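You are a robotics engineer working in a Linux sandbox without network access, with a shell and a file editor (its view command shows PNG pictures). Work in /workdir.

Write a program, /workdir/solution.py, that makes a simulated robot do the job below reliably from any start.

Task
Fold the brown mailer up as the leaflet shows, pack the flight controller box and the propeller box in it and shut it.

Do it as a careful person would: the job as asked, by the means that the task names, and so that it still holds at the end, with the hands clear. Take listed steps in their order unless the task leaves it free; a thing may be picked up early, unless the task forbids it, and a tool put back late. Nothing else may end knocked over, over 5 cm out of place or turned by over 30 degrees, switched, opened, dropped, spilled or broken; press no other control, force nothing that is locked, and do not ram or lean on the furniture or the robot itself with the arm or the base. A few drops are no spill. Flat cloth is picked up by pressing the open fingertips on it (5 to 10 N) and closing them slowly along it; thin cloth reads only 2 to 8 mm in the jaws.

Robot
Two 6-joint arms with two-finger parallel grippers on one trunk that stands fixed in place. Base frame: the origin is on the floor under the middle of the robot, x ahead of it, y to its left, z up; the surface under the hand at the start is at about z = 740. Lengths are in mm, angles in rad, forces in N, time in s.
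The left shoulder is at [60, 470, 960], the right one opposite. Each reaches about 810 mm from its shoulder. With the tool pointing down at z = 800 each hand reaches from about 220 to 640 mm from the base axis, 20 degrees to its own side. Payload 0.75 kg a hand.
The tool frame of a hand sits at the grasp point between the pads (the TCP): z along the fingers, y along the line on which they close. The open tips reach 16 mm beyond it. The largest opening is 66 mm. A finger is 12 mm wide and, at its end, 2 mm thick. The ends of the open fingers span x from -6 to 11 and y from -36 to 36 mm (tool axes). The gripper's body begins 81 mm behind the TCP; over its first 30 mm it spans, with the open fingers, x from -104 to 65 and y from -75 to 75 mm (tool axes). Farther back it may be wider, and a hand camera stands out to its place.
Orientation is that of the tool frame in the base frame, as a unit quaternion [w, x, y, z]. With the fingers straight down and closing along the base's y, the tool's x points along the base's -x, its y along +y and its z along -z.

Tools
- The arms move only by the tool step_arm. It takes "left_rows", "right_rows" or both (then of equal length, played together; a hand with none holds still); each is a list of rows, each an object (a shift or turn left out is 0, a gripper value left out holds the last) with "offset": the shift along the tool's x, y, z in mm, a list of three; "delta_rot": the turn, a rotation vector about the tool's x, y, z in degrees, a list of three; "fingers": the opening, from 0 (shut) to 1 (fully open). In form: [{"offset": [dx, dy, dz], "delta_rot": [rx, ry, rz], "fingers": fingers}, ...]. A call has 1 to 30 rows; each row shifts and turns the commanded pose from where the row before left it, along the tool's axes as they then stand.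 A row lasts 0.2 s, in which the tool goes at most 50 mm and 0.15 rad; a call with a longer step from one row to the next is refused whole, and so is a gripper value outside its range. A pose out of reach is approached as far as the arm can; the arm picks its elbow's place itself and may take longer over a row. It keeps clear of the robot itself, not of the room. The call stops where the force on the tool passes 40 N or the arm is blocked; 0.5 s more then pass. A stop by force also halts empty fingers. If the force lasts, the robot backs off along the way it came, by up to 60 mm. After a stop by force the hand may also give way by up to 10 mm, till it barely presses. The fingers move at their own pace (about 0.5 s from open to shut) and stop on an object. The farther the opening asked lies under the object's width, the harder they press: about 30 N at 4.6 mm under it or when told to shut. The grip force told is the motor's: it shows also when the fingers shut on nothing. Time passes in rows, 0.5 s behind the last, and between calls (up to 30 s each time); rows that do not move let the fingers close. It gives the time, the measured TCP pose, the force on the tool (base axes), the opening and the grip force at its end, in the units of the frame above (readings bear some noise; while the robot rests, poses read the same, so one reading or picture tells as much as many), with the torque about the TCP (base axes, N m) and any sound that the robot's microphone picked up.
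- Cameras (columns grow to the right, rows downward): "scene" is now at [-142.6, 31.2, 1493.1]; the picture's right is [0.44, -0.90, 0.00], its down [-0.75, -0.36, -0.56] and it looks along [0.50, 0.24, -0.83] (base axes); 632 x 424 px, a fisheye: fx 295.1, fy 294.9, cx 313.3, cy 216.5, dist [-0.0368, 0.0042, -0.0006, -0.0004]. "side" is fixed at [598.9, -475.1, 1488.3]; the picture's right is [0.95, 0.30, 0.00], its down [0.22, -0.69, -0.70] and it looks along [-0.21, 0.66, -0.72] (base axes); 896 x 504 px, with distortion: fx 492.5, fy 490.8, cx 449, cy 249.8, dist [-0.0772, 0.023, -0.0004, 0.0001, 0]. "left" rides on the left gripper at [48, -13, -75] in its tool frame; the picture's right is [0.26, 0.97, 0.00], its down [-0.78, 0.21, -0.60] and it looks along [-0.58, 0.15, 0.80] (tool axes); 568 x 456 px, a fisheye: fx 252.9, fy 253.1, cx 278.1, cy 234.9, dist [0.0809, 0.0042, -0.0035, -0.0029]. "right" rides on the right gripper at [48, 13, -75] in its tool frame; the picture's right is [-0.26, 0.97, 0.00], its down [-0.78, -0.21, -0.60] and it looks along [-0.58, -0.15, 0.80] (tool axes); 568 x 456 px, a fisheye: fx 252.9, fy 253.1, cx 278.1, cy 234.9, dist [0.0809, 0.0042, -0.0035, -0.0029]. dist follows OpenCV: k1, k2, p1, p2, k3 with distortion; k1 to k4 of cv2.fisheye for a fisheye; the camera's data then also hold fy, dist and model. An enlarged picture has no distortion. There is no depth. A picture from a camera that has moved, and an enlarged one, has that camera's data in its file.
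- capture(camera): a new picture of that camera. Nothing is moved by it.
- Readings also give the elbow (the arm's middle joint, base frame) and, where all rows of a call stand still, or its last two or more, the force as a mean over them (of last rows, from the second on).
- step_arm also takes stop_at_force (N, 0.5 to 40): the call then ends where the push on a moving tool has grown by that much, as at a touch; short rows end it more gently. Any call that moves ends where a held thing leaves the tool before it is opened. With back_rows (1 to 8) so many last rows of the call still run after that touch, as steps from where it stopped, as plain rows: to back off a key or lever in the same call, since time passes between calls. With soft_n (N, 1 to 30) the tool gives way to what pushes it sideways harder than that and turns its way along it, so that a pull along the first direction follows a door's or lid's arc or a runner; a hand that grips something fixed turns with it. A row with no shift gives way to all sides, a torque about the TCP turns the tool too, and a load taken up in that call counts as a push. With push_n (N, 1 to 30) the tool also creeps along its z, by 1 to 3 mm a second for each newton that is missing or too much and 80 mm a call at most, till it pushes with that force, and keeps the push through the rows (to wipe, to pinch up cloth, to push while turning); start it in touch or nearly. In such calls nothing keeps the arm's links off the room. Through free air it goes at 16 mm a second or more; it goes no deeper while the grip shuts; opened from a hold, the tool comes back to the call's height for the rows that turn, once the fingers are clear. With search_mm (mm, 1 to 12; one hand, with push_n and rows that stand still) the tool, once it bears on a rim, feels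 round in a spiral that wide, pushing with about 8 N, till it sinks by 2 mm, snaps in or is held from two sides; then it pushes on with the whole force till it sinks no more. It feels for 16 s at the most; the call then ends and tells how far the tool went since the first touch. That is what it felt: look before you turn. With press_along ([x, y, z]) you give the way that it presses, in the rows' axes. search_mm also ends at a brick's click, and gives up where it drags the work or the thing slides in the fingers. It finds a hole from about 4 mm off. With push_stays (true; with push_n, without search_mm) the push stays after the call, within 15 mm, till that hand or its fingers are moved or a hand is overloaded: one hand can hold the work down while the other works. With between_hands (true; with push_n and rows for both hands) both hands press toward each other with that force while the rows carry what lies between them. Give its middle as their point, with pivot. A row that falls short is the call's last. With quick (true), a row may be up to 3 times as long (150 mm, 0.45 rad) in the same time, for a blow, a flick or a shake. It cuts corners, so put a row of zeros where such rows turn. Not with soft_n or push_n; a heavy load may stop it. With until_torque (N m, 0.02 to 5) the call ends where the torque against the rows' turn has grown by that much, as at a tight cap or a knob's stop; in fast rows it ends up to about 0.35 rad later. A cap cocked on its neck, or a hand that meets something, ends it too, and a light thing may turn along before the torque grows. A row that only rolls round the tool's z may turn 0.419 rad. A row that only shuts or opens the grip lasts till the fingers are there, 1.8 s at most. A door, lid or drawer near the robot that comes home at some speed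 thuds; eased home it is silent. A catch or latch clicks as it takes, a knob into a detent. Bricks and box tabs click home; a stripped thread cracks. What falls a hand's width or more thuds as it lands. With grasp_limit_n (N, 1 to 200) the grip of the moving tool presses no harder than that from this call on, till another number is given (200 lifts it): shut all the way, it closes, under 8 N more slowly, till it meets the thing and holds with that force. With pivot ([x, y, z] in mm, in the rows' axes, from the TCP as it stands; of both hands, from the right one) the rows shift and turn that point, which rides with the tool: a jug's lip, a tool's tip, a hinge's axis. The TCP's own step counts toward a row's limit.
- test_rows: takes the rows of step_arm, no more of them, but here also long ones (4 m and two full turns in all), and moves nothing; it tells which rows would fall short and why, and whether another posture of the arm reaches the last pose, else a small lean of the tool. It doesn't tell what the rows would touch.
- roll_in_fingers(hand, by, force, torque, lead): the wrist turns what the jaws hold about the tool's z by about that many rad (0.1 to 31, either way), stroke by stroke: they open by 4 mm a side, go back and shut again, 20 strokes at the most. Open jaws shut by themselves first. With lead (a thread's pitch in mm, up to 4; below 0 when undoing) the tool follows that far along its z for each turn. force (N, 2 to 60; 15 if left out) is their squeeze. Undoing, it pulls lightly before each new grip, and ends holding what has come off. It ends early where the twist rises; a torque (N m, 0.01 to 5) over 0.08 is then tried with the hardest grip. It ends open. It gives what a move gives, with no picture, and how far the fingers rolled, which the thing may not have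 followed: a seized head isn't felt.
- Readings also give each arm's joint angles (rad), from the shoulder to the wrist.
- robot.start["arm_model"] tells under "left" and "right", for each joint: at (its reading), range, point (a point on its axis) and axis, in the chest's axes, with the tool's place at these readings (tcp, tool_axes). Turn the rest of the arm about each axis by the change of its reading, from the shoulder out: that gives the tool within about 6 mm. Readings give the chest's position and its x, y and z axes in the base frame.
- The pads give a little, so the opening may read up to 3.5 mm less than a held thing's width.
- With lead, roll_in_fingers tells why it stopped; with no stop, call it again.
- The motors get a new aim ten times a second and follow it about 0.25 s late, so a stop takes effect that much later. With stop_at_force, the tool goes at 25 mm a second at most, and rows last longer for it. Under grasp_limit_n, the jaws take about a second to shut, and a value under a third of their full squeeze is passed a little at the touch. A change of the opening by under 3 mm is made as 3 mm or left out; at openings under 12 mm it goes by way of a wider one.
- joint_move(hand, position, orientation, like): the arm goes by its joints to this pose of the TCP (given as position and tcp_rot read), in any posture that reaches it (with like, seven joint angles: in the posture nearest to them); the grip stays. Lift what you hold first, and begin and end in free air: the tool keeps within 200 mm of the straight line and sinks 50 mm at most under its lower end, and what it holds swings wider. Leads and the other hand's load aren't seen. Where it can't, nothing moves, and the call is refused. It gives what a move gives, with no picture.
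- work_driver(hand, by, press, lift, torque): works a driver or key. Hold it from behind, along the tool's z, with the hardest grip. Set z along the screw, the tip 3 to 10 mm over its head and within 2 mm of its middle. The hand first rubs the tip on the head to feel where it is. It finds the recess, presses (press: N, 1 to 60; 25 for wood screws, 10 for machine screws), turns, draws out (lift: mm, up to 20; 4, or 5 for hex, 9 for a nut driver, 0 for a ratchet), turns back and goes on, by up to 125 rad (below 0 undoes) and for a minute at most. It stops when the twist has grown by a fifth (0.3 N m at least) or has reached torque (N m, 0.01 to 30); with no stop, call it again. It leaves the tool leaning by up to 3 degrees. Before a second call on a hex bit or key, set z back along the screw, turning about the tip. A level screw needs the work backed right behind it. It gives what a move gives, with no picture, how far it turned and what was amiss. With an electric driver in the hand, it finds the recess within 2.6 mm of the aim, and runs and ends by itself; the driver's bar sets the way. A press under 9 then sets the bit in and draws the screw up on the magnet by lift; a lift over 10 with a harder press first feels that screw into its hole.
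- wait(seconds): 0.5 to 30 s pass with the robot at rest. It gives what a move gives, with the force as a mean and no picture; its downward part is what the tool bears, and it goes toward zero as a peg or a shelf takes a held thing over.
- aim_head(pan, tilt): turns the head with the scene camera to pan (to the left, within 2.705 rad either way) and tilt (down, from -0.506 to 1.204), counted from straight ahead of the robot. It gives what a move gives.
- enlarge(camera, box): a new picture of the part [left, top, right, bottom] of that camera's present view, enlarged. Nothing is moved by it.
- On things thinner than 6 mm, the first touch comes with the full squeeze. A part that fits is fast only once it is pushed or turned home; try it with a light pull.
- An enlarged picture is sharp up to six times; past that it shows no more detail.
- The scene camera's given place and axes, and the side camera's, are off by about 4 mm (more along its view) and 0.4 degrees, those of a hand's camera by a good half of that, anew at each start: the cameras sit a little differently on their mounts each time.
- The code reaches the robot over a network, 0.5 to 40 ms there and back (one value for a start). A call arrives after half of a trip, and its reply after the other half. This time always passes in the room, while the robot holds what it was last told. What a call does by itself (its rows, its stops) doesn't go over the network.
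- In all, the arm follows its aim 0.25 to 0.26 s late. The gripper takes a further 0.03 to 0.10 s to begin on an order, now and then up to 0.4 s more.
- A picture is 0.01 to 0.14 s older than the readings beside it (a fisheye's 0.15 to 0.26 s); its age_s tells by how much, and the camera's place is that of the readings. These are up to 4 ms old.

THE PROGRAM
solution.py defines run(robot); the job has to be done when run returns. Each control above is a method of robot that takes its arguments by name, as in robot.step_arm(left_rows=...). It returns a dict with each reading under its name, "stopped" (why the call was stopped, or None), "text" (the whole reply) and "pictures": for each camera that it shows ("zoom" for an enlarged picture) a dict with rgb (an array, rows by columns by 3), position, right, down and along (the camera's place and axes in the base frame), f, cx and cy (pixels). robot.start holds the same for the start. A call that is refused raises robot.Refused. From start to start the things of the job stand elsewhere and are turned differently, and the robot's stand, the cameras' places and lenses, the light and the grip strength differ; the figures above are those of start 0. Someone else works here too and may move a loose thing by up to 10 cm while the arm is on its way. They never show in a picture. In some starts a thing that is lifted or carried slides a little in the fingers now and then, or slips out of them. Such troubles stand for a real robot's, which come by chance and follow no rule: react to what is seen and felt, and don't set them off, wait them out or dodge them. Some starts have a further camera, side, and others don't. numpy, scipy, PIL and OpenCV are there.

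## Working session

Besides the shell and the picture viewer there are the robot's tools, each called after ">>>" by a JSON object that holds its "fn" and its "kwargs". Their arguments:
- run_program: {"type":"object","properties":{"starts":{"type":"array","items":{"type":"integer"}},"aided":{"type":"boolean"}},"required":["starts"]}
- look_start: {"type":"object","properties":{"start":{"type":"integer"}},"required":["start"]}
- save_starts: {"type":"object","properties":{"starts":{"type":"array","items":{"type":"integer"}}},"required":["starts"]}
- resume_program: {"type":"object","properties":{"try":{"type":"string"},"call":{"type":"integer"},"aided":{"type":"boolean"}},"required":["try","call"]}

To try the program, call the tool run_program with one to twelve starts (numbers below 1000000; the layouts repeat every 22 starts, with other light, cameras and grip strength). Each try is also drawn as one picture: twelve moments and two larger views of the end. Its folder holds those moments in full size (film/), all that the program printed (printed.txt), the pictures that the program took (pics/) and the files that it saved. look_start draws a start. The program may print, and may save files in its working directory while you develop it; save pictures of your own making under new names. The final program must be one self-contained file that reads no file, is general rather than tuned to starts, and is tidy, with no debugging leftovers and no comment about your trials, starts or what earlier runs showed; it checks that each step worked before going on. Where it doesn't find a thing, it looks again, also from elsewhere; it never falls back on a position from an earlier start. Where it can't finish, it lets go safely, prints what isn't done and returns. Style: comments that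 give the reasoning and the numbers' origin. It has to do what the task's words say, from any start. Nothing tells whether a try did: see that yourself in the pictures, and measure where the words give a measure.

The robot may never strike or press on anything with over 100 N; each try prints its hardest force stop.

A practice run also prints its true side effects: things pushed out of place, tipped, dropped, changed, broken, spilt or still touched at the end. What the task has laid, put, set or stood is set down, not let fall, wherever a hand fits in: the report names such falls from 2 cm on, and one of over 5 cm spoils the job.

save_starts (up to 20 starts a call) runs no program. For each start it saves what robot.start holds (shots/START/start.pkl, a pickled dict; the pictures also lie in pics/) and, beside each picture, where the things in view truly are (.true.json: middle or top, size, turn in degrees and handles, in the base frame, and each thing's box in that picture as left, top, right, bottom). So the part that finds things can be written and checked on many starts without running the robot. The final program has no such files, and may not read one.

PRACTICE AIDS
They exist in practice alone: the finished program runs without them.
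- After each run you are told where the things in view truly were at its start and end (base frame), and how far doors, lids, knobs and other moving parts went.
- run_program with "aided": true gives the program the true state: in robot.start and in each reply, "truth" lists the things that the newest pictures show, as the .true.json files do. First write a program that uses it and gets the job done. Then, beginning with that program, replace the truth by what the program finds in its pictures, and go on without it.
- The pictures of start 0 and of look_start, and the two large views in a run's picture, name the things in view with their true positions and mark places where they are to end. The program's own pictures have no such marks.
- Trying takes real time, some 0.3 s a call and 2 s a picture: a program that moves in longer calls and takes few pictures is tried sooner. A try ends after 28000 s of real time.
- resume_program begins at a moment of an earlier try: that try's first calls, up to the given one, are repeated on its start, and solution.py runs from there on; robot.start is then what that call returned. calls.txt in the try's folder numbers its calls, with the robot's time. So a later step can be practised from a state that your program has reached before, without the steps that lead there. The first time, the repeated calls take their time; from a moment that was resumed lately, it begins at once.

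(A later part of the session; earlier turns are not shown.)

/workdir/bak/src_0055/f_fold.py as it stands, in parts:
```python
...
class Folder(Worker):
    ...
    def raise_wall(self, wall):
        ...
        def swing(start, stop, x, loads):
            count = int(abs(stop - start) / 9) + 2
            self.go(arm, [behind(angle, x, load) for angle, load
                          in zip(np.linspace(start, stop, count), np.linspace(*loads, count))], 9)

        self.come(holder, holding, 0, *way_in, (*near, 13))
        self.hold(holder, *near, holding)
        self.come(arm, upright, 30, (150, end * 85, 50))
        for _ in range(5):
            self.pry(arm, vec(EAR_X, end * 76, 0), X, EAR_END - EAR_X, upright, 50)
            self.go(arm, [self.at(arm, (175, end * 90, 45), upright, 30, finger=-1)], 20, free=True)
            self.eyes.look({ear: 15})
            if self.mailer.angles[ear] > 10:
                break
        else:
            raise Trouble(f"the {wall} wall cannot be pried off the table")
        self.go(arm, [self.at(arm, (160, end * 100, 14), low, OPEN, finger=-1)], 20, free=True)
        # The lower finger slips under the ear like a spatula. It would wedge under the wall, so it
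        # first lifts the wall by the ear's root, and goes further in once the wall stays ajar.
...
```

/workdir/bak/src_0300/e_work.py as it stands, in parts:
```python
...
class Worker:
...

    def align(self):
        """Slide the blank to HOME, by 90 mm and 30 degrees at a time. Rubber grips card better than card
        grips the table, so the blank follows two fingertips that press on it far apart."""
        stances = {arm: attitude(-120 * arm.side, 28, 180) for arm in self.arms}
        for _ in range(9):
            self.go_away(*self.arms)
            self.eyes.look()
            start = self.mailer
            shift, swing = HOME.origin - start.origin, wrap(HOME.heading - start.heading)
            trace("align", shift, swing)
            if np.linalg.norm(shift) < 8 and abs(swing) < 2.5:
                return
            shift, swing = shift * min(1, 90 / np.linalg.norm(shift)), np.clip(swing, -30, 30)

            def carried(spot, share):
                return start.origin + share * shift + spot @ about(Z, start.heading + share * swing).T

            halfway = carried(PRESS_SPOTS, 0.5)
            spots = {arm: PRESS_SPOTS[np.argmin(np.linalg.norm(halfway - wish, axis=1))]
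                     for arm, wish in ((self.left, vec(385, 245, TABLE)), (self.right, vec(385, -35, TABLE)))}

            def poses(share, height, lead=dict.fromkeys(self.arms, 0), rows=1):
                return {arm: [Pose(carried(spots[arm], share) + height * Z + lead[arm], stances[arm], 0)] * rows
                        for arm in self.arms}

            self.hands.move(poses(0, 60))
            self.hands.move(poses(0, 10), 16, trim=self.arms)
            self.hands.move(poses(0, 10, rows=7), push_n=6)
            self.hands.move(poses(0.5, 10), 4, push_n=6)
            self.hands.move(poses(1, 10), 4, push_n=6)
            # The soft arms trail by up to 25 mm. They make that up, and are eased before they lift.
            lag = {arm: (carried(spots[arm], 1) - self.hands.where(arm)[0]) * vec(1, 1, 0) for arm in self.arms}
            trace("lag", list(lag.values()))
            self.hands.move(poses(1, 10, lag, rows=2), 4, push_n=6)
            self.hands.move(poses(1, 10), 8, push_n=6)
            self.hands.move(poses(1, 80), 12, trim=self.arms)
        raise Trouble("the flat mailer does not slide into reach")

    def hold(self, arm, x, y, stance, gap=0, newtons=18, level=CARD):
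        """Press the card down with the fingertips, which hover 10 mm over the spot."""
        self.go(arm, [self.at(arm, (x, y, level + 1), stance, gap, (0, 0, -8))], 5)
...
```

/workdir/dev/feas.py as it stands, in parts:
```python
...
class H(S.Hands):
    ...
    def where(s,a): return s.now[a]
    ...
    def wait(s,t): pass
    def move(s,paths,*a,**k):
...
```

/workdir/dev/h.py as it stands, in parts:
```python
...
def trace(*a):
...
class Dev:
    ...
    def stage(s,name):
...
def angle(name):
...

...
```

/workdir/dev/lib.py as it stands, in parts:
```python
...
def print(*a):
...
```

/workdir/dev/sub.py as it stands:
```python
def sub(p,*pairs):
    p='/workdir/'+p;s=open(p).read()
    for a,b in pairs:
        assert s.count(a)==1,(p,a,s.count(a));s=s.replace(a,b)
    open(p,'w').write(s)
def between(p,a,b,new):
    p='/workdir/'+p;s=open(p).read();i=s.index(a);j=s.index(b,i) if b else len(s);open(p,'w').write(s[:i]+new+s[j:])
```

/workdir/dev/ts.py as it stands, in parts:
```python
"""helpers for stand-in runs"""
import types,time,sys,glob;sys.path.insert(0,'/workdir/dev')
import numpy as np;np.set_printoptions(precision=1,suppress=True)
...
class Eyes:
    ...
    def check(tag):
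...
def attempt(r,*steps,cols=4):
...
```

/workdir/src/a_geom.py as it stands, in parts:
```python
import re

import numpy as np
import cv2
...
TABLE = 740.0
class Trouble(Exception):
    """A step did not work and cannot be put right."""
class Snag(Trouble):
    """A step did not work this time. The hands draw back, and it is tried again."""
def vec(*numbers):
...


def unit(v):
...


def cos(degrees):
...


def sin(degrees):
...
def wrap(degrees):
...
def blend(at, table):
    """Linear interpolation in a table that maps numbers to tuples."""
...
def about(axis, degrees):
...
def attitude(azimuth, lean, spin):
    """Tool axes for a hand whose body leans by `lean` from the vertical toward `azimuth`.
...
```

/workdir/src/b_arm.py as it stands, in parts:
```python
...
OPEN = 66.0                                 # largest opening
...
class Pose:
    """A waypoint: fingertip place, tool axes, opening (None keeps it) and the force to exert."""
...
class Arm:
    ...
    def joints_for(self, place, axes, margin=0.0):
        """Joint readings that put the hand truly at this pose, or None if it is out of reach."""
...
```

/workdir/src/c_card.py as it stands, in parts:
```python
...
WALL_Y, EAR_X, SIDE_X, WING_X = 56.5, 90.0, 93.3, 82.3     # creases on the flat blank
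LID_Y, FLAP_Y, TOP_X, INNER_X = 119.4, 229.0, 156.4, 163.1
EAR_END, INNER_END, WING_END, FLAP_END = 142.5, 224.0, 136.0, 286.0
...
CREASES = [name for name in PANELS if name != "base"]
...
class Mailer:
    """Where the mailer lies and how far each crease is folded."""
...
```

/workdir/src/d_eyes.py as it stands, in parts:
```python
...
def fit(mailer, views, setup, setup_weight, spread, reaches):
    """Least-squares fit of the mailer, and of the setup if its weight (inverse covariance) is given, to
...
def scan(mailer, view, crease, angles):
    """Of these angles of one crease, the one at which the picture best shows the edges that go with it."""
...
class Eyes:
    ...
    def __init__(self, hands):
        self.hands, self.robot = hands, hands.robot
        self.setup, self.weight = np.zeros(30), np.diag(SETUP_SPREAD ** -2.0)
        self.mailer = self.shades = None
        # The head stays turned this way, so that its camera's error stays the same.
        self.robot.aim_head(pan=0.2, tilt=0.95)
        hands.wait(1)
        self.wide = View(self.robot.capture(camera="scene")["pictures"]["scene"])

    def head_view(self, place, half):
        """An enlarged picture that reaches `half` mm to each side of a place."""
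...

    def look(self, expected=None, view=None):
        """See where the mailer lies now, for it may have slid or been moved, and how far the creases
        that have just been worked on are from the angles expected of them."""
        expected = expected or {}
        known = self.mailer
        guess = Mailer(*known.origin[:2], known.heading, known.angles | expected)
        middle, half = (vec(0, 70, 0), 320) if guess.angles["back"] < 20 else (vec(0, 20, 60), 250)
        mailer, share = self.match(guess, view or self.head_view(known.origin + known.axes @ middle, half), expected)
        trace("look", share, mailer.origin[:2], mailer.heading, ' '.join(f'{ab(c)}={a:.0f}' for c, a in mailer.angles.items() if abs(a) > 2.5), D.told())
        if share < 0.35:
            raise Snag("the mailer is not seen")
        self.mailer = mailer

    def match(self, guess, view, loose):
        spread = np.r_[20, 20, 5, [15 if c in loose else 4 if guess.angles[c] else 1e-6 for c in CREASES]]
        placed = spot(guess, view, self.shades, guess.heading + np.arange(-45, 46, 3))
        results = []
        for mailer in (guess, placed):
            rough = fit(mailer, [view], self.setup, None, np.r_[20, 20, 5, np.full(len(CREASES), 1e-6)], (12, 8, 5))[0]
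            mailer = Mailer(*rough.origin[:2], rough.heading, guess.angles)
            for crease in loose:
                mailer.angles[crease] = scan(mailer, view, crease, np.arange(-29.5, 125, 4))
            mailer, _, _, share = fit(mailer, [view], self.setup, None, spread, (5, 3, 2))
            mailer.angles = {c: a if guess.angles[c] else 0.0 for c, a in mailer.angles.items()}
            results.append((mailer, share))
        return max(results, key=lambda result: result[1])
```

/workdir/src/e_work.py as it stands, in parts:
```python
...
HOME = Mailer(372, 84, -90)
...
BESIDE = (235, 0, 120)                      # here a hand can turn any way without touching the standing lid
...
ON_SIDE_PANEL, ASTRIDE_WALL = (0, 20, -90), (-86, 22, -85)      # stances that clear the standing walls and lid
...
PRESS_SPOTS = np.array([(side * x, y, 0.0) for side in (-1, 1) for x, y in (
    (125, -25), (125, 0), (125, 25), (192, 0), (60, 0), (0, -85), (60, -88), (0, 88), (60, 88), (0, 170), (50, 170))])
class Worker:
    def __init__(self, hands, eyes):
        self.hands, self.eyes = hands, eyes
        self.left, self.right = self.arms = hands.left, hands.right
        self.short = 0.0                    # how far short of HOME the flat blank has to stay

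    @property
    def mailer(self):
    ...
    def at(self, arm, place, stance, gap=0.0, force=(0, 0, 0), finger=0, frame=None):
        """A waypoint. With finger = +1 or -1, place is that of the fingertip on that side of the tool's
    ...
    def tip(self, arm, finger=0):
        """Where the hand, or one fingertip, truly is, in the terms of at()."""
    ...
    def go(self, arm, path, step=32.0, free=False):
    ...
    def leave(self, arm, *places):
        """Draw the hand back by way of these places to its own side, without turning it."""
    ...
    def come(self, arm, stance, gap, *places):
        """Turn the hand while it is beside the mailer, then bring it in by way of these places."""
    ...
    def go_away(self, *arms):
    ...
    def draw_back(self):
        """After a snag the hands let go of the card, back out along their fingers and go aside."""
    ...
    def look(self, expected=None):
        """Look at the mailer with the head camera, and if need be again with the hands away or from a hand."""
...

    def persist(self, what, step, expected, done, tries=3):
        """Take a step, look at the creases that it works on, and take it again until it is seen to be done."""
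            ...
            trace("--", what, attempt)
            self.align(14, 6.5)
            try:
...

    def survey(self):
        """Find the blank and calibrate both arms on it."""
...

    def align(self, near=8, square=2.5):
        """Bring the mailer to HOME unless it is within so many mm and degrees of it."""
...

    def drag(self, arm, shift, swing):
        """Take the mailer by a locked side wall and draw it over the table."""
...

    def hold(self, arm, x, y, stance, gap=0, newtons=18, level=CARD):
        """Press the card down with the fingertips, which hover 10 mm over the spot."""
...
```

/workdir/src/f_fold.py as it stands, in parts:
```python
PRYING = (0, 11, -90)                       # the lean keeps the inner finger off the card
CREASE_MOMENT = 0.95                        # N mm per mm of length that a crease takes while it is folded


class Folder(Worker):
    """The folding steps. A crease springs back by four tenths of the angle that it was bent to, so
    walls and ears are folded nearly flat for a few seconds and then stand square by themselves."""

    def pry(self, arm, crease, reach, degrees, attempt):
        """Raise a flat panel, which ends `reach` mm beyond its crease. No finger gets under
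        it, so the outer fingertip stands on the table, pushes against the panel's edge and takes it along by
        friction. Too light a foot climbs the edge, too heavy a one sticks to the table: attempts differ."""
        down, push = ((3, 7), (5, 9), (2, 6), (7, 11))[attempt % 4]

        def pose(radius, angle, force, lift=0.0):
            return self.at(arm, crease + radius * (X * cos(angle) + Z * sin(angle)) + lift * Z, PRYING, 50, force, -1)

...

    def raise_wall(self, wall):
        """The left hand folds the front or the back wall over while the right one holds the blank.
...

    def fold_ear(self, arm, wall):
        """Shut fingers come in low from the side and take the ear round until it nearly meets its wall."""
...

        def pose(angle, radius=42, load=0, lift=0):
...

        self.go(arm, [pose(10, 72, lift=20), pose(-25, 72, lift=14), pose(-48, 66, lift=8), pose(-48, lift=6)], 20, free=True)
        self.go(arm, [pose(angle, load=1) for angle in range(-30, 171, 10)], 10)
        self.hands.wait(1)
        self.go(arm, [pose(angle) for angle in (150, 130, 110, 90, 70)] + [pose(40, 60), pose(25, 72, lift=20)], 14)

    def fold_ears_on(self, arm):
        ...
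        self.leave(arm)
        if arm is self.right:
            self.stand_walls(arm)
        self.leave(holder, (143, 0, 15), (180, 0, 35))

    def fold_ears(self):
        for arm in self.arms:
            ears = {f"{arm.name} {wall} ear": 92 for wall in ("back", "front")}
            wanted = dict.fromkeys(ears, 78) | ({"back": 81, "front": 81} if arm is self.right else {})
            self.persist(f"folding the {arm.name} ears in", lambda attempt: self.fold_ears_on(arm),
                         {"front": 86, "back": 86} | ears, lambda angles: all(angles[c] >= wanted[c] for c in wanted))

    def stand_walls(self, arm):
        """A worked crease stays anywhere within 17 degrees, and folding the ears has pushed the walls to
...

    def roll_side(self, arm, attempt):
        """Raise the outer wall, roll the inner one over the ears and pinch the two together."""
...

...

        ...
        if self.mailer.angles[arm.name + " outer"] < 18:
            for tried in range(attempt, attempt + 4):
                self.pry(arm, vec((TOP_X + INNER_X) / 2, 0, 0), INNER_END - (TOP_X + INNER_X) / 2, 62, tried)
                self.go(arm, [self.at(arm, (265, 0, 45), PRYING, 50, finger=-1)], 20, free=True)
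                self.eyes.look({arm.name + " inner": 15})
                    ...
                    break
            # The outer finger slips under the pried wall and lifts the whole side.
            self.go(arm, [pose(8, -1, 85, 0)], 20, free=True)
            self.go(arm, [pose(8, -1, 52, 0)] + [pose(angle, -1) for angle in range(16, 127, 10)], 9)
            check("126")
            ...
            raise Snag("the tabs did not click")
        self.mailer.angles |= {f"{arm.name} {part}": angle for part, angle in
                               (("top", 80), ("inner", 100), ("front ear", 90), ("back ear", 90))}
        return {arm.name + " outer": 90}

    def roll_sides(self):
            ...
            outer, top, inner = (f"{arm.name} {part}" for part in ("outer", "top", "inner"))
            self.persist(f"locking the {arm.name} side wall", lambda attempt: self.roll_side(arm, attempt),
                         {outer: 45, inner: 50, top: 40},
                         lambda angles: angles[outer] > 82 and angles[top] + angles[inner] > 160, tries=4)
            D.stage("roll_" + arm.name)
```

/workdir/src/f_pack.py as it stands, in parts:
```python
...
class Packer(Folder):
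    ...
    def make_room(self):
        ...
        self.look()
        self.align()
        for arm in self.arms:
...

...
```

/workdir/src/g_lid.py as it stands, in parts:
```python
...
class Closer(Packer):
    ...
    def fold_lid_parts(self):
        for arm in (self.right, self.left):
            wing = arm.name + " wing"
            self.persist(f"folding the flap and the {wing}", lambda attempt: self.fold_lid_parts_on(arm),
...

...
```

View /workdir/runs/048_start5/film.png

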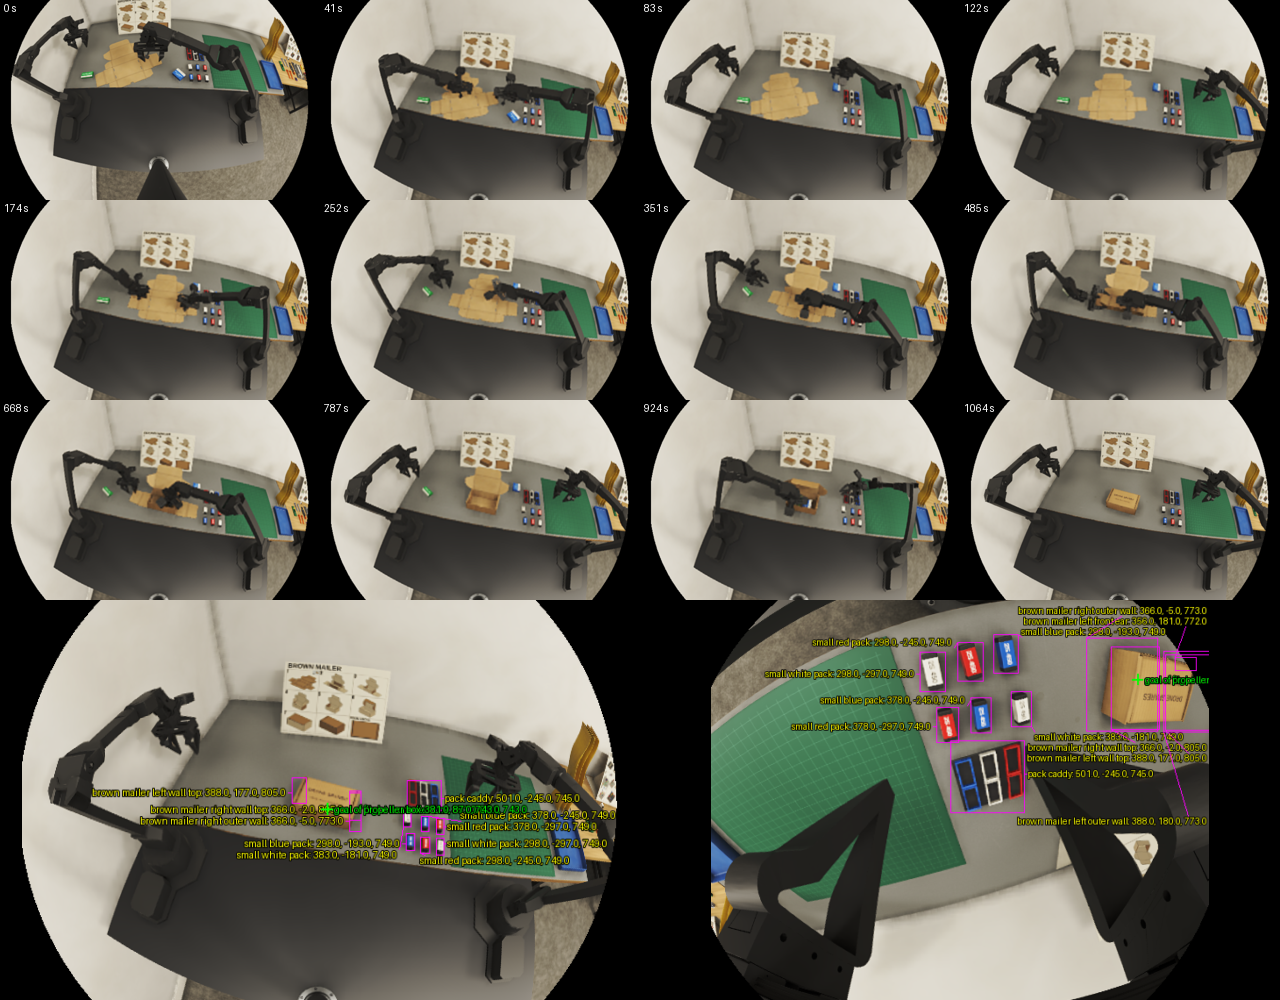

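```bash
cd /workdir; cat > /tmp/ed1.py <<'E'
import sys;sys.path.insert(0,'/workdir/dev')
from sub import sub,between
sub('src/d_eyes.py',
('''        self.mailer = self.shades = None
''','''        self.mailer = self.shades = None
        self.fixed = set()                  # the creases that can no longer move
'''),
('''    def look(self, expected=None, view=None):
        """See where the mailer lies now, for it may have slid or been moved, and how far the creases
        that have just been worked on are from the angles expected of them."""
''','''    def look(self, expected=None, view=None, within=180):
        """See where the mailer lies now, for it may have slid or been moved, and how far the creases
        that have just been worked on are from the angles expected of them: `within` so many degrees."""
'''),
('''        mailer, share = self.match(guess, view or self.head_view(known.origin + known.axes @ middle, half), expected)
''','''        view = view or self.head_view(known.origin + known.axes @ middle, half)
        angles = np.arange(-45.5, 125, 4)
        mailer, share = self.match(guess, view, {c: angles[abs(angles - expected[c]) < within] for c in expected})
'''),
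('''        spread = np.r_[20, 20, 5, [15 if c in loose else 4 if guess.angles[c] else 1e-6 for c in CREASES]]
''','''        """The best fit near the guess or anywhere else, with the share of the outline that bears it out.
        loose maps creases to the angles that they may have."""
        slack = [15 if c in loose else 4 if guess.angles[c] and c not in self.fixed else 1e-6 for c in CREASES]
'''),
('''            for crease in loose:
                mailer.angles[crease] = scan(mailer, view, crease, np.arange(-29.5, 125, 4))
            mailer, _, _, share = fit(mailer, [view], self.setup, None, spread, (5, 3, 2))
''','''            for crease, angles in loose.items():
                mailer.angles[crease] = scan(mailer, view, crease, angles)
            mailer, _, _, share = fit(mailer, [view], self.setup, None, np.r_[20, 20, 5, slack], (5, 3, 2))
'''),
('''        return max(results, key=lambda result: result[1])
''','''        return max(results, key=lambda result: result[1])

    def fix(self, angles):
        self.mailer.angles |= angles
        self.fixed |= set(angles)
'''))
sub('src/e_work.py',
('''        self.short = 0.0                    # how far short of HOME the flat blank has to stay
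''','''        self.short = 0.0                    # how far short of HOME the flat blank has to stay
        self.locked = []                    # the arms on whose side the wall has clicked home
'''))
between('src/e_work.py','    def persist(','    def survey(','''    def attempt(self, what, step, expected):
        """Take a step and look at the creases that it works on."""
        trace("--", what)
        self.align()
        try:
            expected = step() or expected
        except Snag as snag:
            print(f"{what}: {snag}")
            trace("SNAG", snag)
            check("snag")
            self.draw_back()
        self.look(expected)

    def persist(self, what, step, expected, done, tries=3):
        """Take a step again until it is seen to be done."""
        for _ in range(tries):
            if not done(self.mailer.angles):
                self.attempt(what, step, expected)
        if not done(self.mailer.angles):
            raise Trouble(f"{what} did not work in {tries} tries")

''')
between('src/e_work.py','    def align(','    def drag(','''    def align(self):
        """Bring the mailer to HOME. The blank slides to within a few mm; the tray is dragged less exactly."""
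        near, square = (18, 8) if self.locked else (9, 3)
        for _ in range(9):
            start, angles = self.mailer, self.mailer.angles
            flat = angles["back"] < 20
            shift, swing = HOME.origin - flat * self.short * X - start.origin, wrap(HOME.heading - start.heading)
            trace("align", shift, swing)
            if np.linalg.norm(shift) < near and abs(swing) < square:
                return
            if angles["flap"] > 20 or not self.locked and max(angles["left outer"], angles["right outer"]) > 10:
                return                      # there is nothing to take it by
            part = shift * min(1, 90 / np.linalg.norm(shift)), np.clip(swing, -30, 30)
            try:
                self.drag(self.locked[0], *part) if self.locked else self.slide(*part)
            except Snag as snag:
                print(f"moving the mailer: {snag}")
                trace("SNAG", snag)
                self.draw_back()
            self.go_away(*self.arms)
            self.look()
            stuck = (start.origin + shift - self.mailer.origin)[0] > 6
            if flat and stuck and np.linalg.norm(shift) < 40 and abs(swing) < 10:   # the flap has met the leaflet's stand
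                self.short = min(30, HOME.origin[0] - self.mailer.origin[0])
        if np.linalg.norm(shift) > 30 or abs(swing) > 10:
            raise Trouble("the mailer does not slide into reach")

    def slide(self, shift, swing):
        """Rubber grips card better than card grips the table, so the blank follows two fingertips that press
        on it far apart. Once a wall stands they press on the side panels."""
        start, left, right = self.mailer, self.left, self.right
        flat = start.angles["back"] < 20

        def carried(spot, share):
            return start.origin + share * shift + spot @ about(Z, start.heading + share * swing).T

        def footing(arm):
            """A spot to press on, and the tool's axes, that are within easy reach all the way."""
            wish = vec(385, 105 - 140 * arm.side, TABLE)
            nearest = sorted(PRESS_SPOTS, key=lambda spot: np.linalg.norm(carried(spot, 0.5) - wish))
            for spot in nearest[:3] if flat else [145 * arm.side * X]:
                for lean in (28, 18, 8) if flat else (20, 35, 48):
                    axes = attitude(-120 * arm.side, lean, 180) if flat else self.at(arm, Z, (0, lean, -90)).axes
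                    if all(arm.joints_for(carried(spot, share) + height * Z, axes, 0.1) is not None
                           for share in (0, 0.5, 1) for height in (0, 80)):
                        return spot, axes
            raise Snag(f"the {arm.name} hand finds nothing to press on")

        footings = {arm: footing(arm) for arm in self.arms}

        def poses(share, height, lead=dict.fromkeys(self.arms, 0), rows=1):
            return {arm: [Pose(carried(spot, share) + height * Z + lead[arm], axes, 0)] * rows
                    for arm, (spot, axes) in footings.items()}

        def behind(share):
            return {arm: (path[0].place - self.hands.where(arm)[0]) * (X + Y) for arm, path in poses(share, 0).items()}

        if not flat:
            self.hands.move({arm: [self.at(arm, BESIDE, ON_SIDE_PANEL)] for arm in self.arms}, trim=self.arms)
        self.hands.move(poses(0, 60))
        self.hands.move(poses(0, 10), 16, trim=self.arms)
        self.hands.move(poses(0, 10, rows=7), push_n=6)
        landed, lead = behind(0), dict.fromkeys(self.arms, 0)
        self.hands.move(poses(0.5, 10), 4, push_n=6)
        # The soft arms trail by up to 25 mm. They are led on until they have made that up, but for what
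        # would only stretch the card, and are eased before they lift.
        for _ in range(4):
            self.hands.move(poses(1, 10, lead, rows=2), 4, push_n=6)
            lag = {arm: now - landed[arm] for arm, now in behind(1).items()}
            across = unit(carried(footings[left][0], 1) - carried(footings[right][0], 1))
            lag = {arm: lag[arm] + arm.side * across * (across @ (lag[left] - lag[right])) / 2 for arm in lag}
            trace("lag", lag[left], lag[right])
            lead = {arm: np.clip(lead[arm] + lag[arm], -35, 35) for arm in lag}
            if max(map(np.linalg.norm, lag.values())) < 2.5 or any(
                    arm.joints_for(path[0].place, path[0].axes, 0.03) is None for arm, path in poses(1, 10, lead).items()):
                break
        self.hands.move(poses(1, 10), 8, push_n=6)
        self.hands.move(poses(1, 80), 12, trim=self.arms)
        self.eyes.mailer = Mailer(*(start.origin + shift)[:2], start.heading + swing, start.angles)

''')
sub('src/a_geom.py',('import re\n','import re\nfrom collections import namedtuple\n'))
sub('src/f_fold.py',('''while it is folded

''','''while it is folded
SPATULA = (0, 60, -90)                      # low enough for the lower finger to slip under a pried panel

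# The left hand folds the front and the back wall, in stances that go by the wall's angle. The right one holds
# the blank: its stance, its opening, its way in and the spot where it presses. One fingertip keeps the blank
# from turning only if it stands roughly in line with the push.
Wall = namedtuple("Wall", "name end stances holding span way_in spot")
# The lid goes on from the back wall, so there the hand turns along and keeps it between its fingers.
BACK = Wall("back", 1, {0: SPATULA, 25: (3, 71, -68), 60: (9, 77, -28), 100: (33, 63, 28), 130: (55, 49, 50), 165: (60, 47, 51)},
            (-72, 39, 42), 0, [(170, -20, 80), (50, -15, 45)], (20, -20))
FRONT = Wall("front", -1, {0: SPATULA, 30: (-12, 64, -125), 60: (-22, 58, -158), 125: (-25, 56, -160), 160: (-26, 51, -161)},
             (-86, 20, 94), 56, [(170, 5, 100), (45, 5, 90)], (38, 34))

'''))
between('src/f_fold.py','    def raise_wall(','    def fold_ear(','''    def behind(self, wall, angle, x, radius, load=0):
        """The left hand's lower finger behind the wall. Past 134 degrees the ears' roots bear on the base."""
        along, inward = vec(0, wall.end * cos(angle), sin(angle)), vec(0, -wall.end * sin(angle), cos(angle))
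        place = vec(x, wall.end * WALL_Y, 0) + radius * along + np.interp(angle, (0, 45), (2, -2)) * inward
        gap = OPEN if wall is BACK else np.interp(angle, (100, 130), (OPEN, 30))
        force = CREASE_MOMENT * 180 / radius * inward - np.interp(angle, (125, 158), (0, 13)) * Z
        return self.at(self.left, place, blend(angle, wall.stances), gap, load * force, finger=-1)

    def swing(self, wall, start, stop, x, radius, loads):
        count = int(abs(stop - start) / 9) + 2
        self.go(self.left, [self.behind(wall, angle, x, radius, load) for angle, load
                            in zip(np.linspace(start, stop, count), np.linspace(*loads, count))], 12)

    def hold_blank(self, wall, spot):
        """The right hand comes in, or steps over from where it holds, and presses on this spot."""
        arm = self.right
        if arm.force.any():
            self.go(arm, [self.at(arm, (*place, 16), wall.holding, wall.span) for place in (self.tip(arm)[:2], spot)], 16, free=True)
        else:
            self.come(arm, wall.holding, wall.span, *wall.way_in, (*spot, 13))
        self.hold(arm, *spot, wall.holding, wall.span)

    def leave_blank(self, wall):
        self.leave(self.left)
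        self.leave(self.right, (*self.tip(self.right)[:2], 13), *wall.way_in[::-1])

    def pry_handle(self, handle, crease, reach):
        """A finger would wedge under the wall itself. So a small panel on it is pried up as a handle."""
        self.come(self.left, PRYING, 50)
        for _ in range(5):
            if self.mailer.angles[handle] <= 10:
                self.pry(self.left, crease, reach, 50)
                self.go(self.left, [self.at(self.left, (180, crease[1], 40), PRYING, 50, finger=-1)], 20, free=True)
                self.eyes.look({handle: 15})
        if self.mailer.angles[handle] <= 10:
            raise Snag(f"the {handle} does not come off the table")

    def slip_under(self, *places):
        poses = [self.at(self.left, place, SPATULA, OPEN, finger=-1) for place in places]
        self.go(self.left, poses[:1], 20, free=True)
        self.go(self.left, poses[1:], 8)

    def lift_back_wall(self):
        """Lift the lid by its wing until it is upright, after which the back wall stays ajar."""
        self.hold_blank(BACK, (70, 145))
        self.pry_handle("left wing", vec(WING_X, 176, 0), WING_END - WING_X)
        self.hold_blank(BACK, vec(*BACK.spot) + (0, 6 + self.short))
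        self.slip_under((160, 180, 14), (145, 180, 5), (108, 180, 5), (92, 180, 7), (74, 180, 13))
        check("in")
        self.swing(BACK, 8, 96, 74, 123, (1, 1))
        check("96")
        self.swing(BACK, 85, 40, 78, 123, (0.5, 0))
        self.go(self.left, [self.behind(BACK, 36, 175, 123)], 16, free=True)
        self.leave_blank(BACK)

    def lift_front_wall(self):
        """Lift the front wall by its ear and get the finger behind it. Returns the finger's angle there."""
        self.hold_blank(FRONT, (38, 2))
        self.pry_handle("left front ear", vec(EAR_X, -76, 0), EAR_END - EAR_X)
        self.slip_under((160, -100, 14), (150, -100, 5), (125, -104, 5), (100, -107, 6), (76, -108, 7))
        self.swing(FRONT, 10, 80, 79, 53, (1, 1))
        check("75")
        self.swing(FRONT, 70, 20, 82, 53, (0.5, 0))
        # The pried ear would dig into the card beside the base like a pawl, so it is bent back flat.
        self.go(self.left, [self.behind(FRONT, *spot) for spot in ((15, 170, 53), (80, 170, 42), (80, 130, 42))], 16, free=True)
        self.go(self.left, [self.behind(FRONT, angle, 130, 38, -0.4) for angle in (60, 45, 30, 15, 6, 6)], 8)
        self.go(self.left, [self.behind(FRONT, *spot) for spot in ((35, 140, 40), (35, 170, 45), (8, 170, 53))], 16, free=True)
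        self.go(self.left, [self.behind(FRONT, 8, 110, 53), self.behind(FRONT, 12, 66, 53)], 10, free=True)
        self.hold_blank(FRONT, FRONT.spot)
        return 12

    def fold_wall(self, wall, radius):
        """Fold the wall over, with the finger this far from its crease, and hold it while the crease settles."""
        ajar = min(self.mailer.angles[wall.name] - 12, 58)
        if ajar < 10:
            ajar = self.lift_front_wall()
        else:
            self.hold_blank(wall, wall.spot)
            self.come(self.left, blend(ajar, wall.stances), OPEN)
            self.go(self.left, [self.behind(wall, ajar, x, radius) for x in (185, 66)], 16, free=True)
        check("behind")
        self.swing(wall, ajar + 8, 110, 66, radius, (0.6, 1))
        check("110")
        self.swing(wall, 115, 158, 66, radius, (1, 1))
        self.hands.wait(20 if wall is BACK else 10)
        check("158")
        self.swing(wall, 150, 75, 66, radius, (0.7, 0))
        self.go(self.left, [self.behind(wall, 70, 190, radius)])
        self.leave_blank(wall)

    def raise_walls(self):
        self.persist("lifting the back wall", self.lift_back_wall, {"back": 42, "lid": 2, "left wing": 20},
                     lambda angles: angles["back"] > 22)
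        D.stage("lift")
        # The lid's weight pulls the back wall outward. Under 85 degrees its ears would keep the side walls from locking.
        for radius in (57, 59, 61):
            if 22 < self.mailer.angles["back"] < 86:
                self.attempt("raising the back wall", lambda: self.fold_wall(BACK, radius), {"back": 88, "lid": -20, "left wing": 20})
        if self.mailer.angles["back"] < 75:
            raise Trouble("the back wall does not stay up")
        D.stage("back")
        self.persist("raising the front wall", lambda: self.fold_wall(FRONT, 53),
                     {"front": 88, "left front ear": -12, "right front ear": -20}, lambda angles: angles["front"] > 78)

''')
sub('src/f_fold.py',
('def pry(self, arm, crease, reach, degrees, attempt):','def pry(self, arm, crease, reach, degrees):'),
('''        down, push = ((3, 7), (5, 9), (2, 6), (7, 11))[attempt % 4]
''','''        down, push = ((3, 7), (5, 9), (2, 6), (7, 11))[self.pried[arm, *crease] % 4]
        self.pried[arm, *crease] += 1
'''),
('''    def pry(self''','''    def __init__(self, hands, eyes):
        super().__init__(hands, eyes)
        self.pried = Counter()

    def pry(self'''),
('''        self.go(arm, [pose(10, 72, lift=20), pose(-25, 72, lift=14), pose(-48, 66, lift=8), pose(-48, lift=6)], 20, free=True)
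        self.go(arm, [pose(angle, load=1) for angle in range(-30, 171, 10)], 10)
''','''        start = -60 if wall == "back" else -45      # folding the wall over has bent its ears back by up to 45 and 25 degrees
        self.go(arm, [pose(10, 72, lift=20), pose(-25, 72, lift=14), pose(start, 66, lift=8), pose(start, lift=6)], 20, free=True)
        self.go(arm, [pose(angle, load=1) for angle in np.linspace(start + 15, 170, 21)], 10)
'''),
('''        if arm is self.right:
            self.stand_walls(arm)''','''        if arm is self.left:
            self.stand_walls(arm)'''),
('''        for arm in self.arms:
            ears = {''','''        for arm in (self.right, self.left):
            ears = {'''),
('''{"back": 81, "front": 81} if arm is self.right''','''{"back": 82, "front": 82} if arm is self.left'''),
('lambda attempt: self.fold_ears_on(arm)','lambda: self.fold_ears_on(arm)'),
('def roll_side(self, arm, attempt):','def roll_side(self, arm):'),
('''            for tried in range(attempt, attempt + 4):
                self.pry(arm, vec((TOP_X + INNER_X) / 2, 0, 0), INNER_END - (TOP_X + INNER_X) / 2, 62, tried)
''','''            for _ in range(5):
                self.pry(arm, vec((TOP_X + INNER_X) / 2, 0, 0), INNER_END - (TOP_X + INNER_X) / 2, 62)
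'''),
('''            # The outer finger slips under the pried wall and lifts the whole side.
            self.go(arm, [pose(8, -1, 85, 0)], 20, free=True)
            self.go(arm, [pose(8, -1, 52, 0)] + [''','''            # The outer finger slips under the pried wall and lifts the whole side. It comes down only
            # just beyond the wall's edge, since other things lie close by.
            self.go(arm, [pose(22, -1, 84, 0), pose(14, -1, 76, 0)], 20, free=True)
            self.go(arm, [pose(8, -1, 70, 0), pose(8, -1, 52, 0)] + ['''),
('''        self.mailer.angles |= {f"{arm.name} {part}": angle for part, angle in
                               (("top", 80), ("inner", 100), ("front ear", 90), ("back ear", 90))}
        return {arm.name + " outer": 90}
''','''        self.locked.append(arm)
        self.eyes.fix({f"{arm.name} {part}": angle for part, angle in
                       (("top", 81), ("inner", 99), ("front ear", 90), ("back ear", 90))})
        return {arm.name + " outer": 90}
'''),
('''lambda attempt: self.roll_side(arm, attempt),
                         {outer: 45, inner: 50, top: 40},
                         lambda angles: angles[outer] > 82 and angles[top] + angles[inner] > 160, tries=4)
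''','''lambda: self.roll_side(arm),
                         {outer: 45, inner: 50, top: 40}, lambda angles: arm in self.locked and angles[outer] > 80, tries=4)
            self.eyes.fix({outer: 90, "front": 89.5, "back": 89.5})
'''))
sub('src/a_geom.py',('import namedtuple','import Counter, namedtuple'))
sub('src/f_pack.py',('self.align(14, 6.5)','self.align()'))
E
python3 /tmp/ed1.py; python3 --version
```

```text
Python 3.13.15
```

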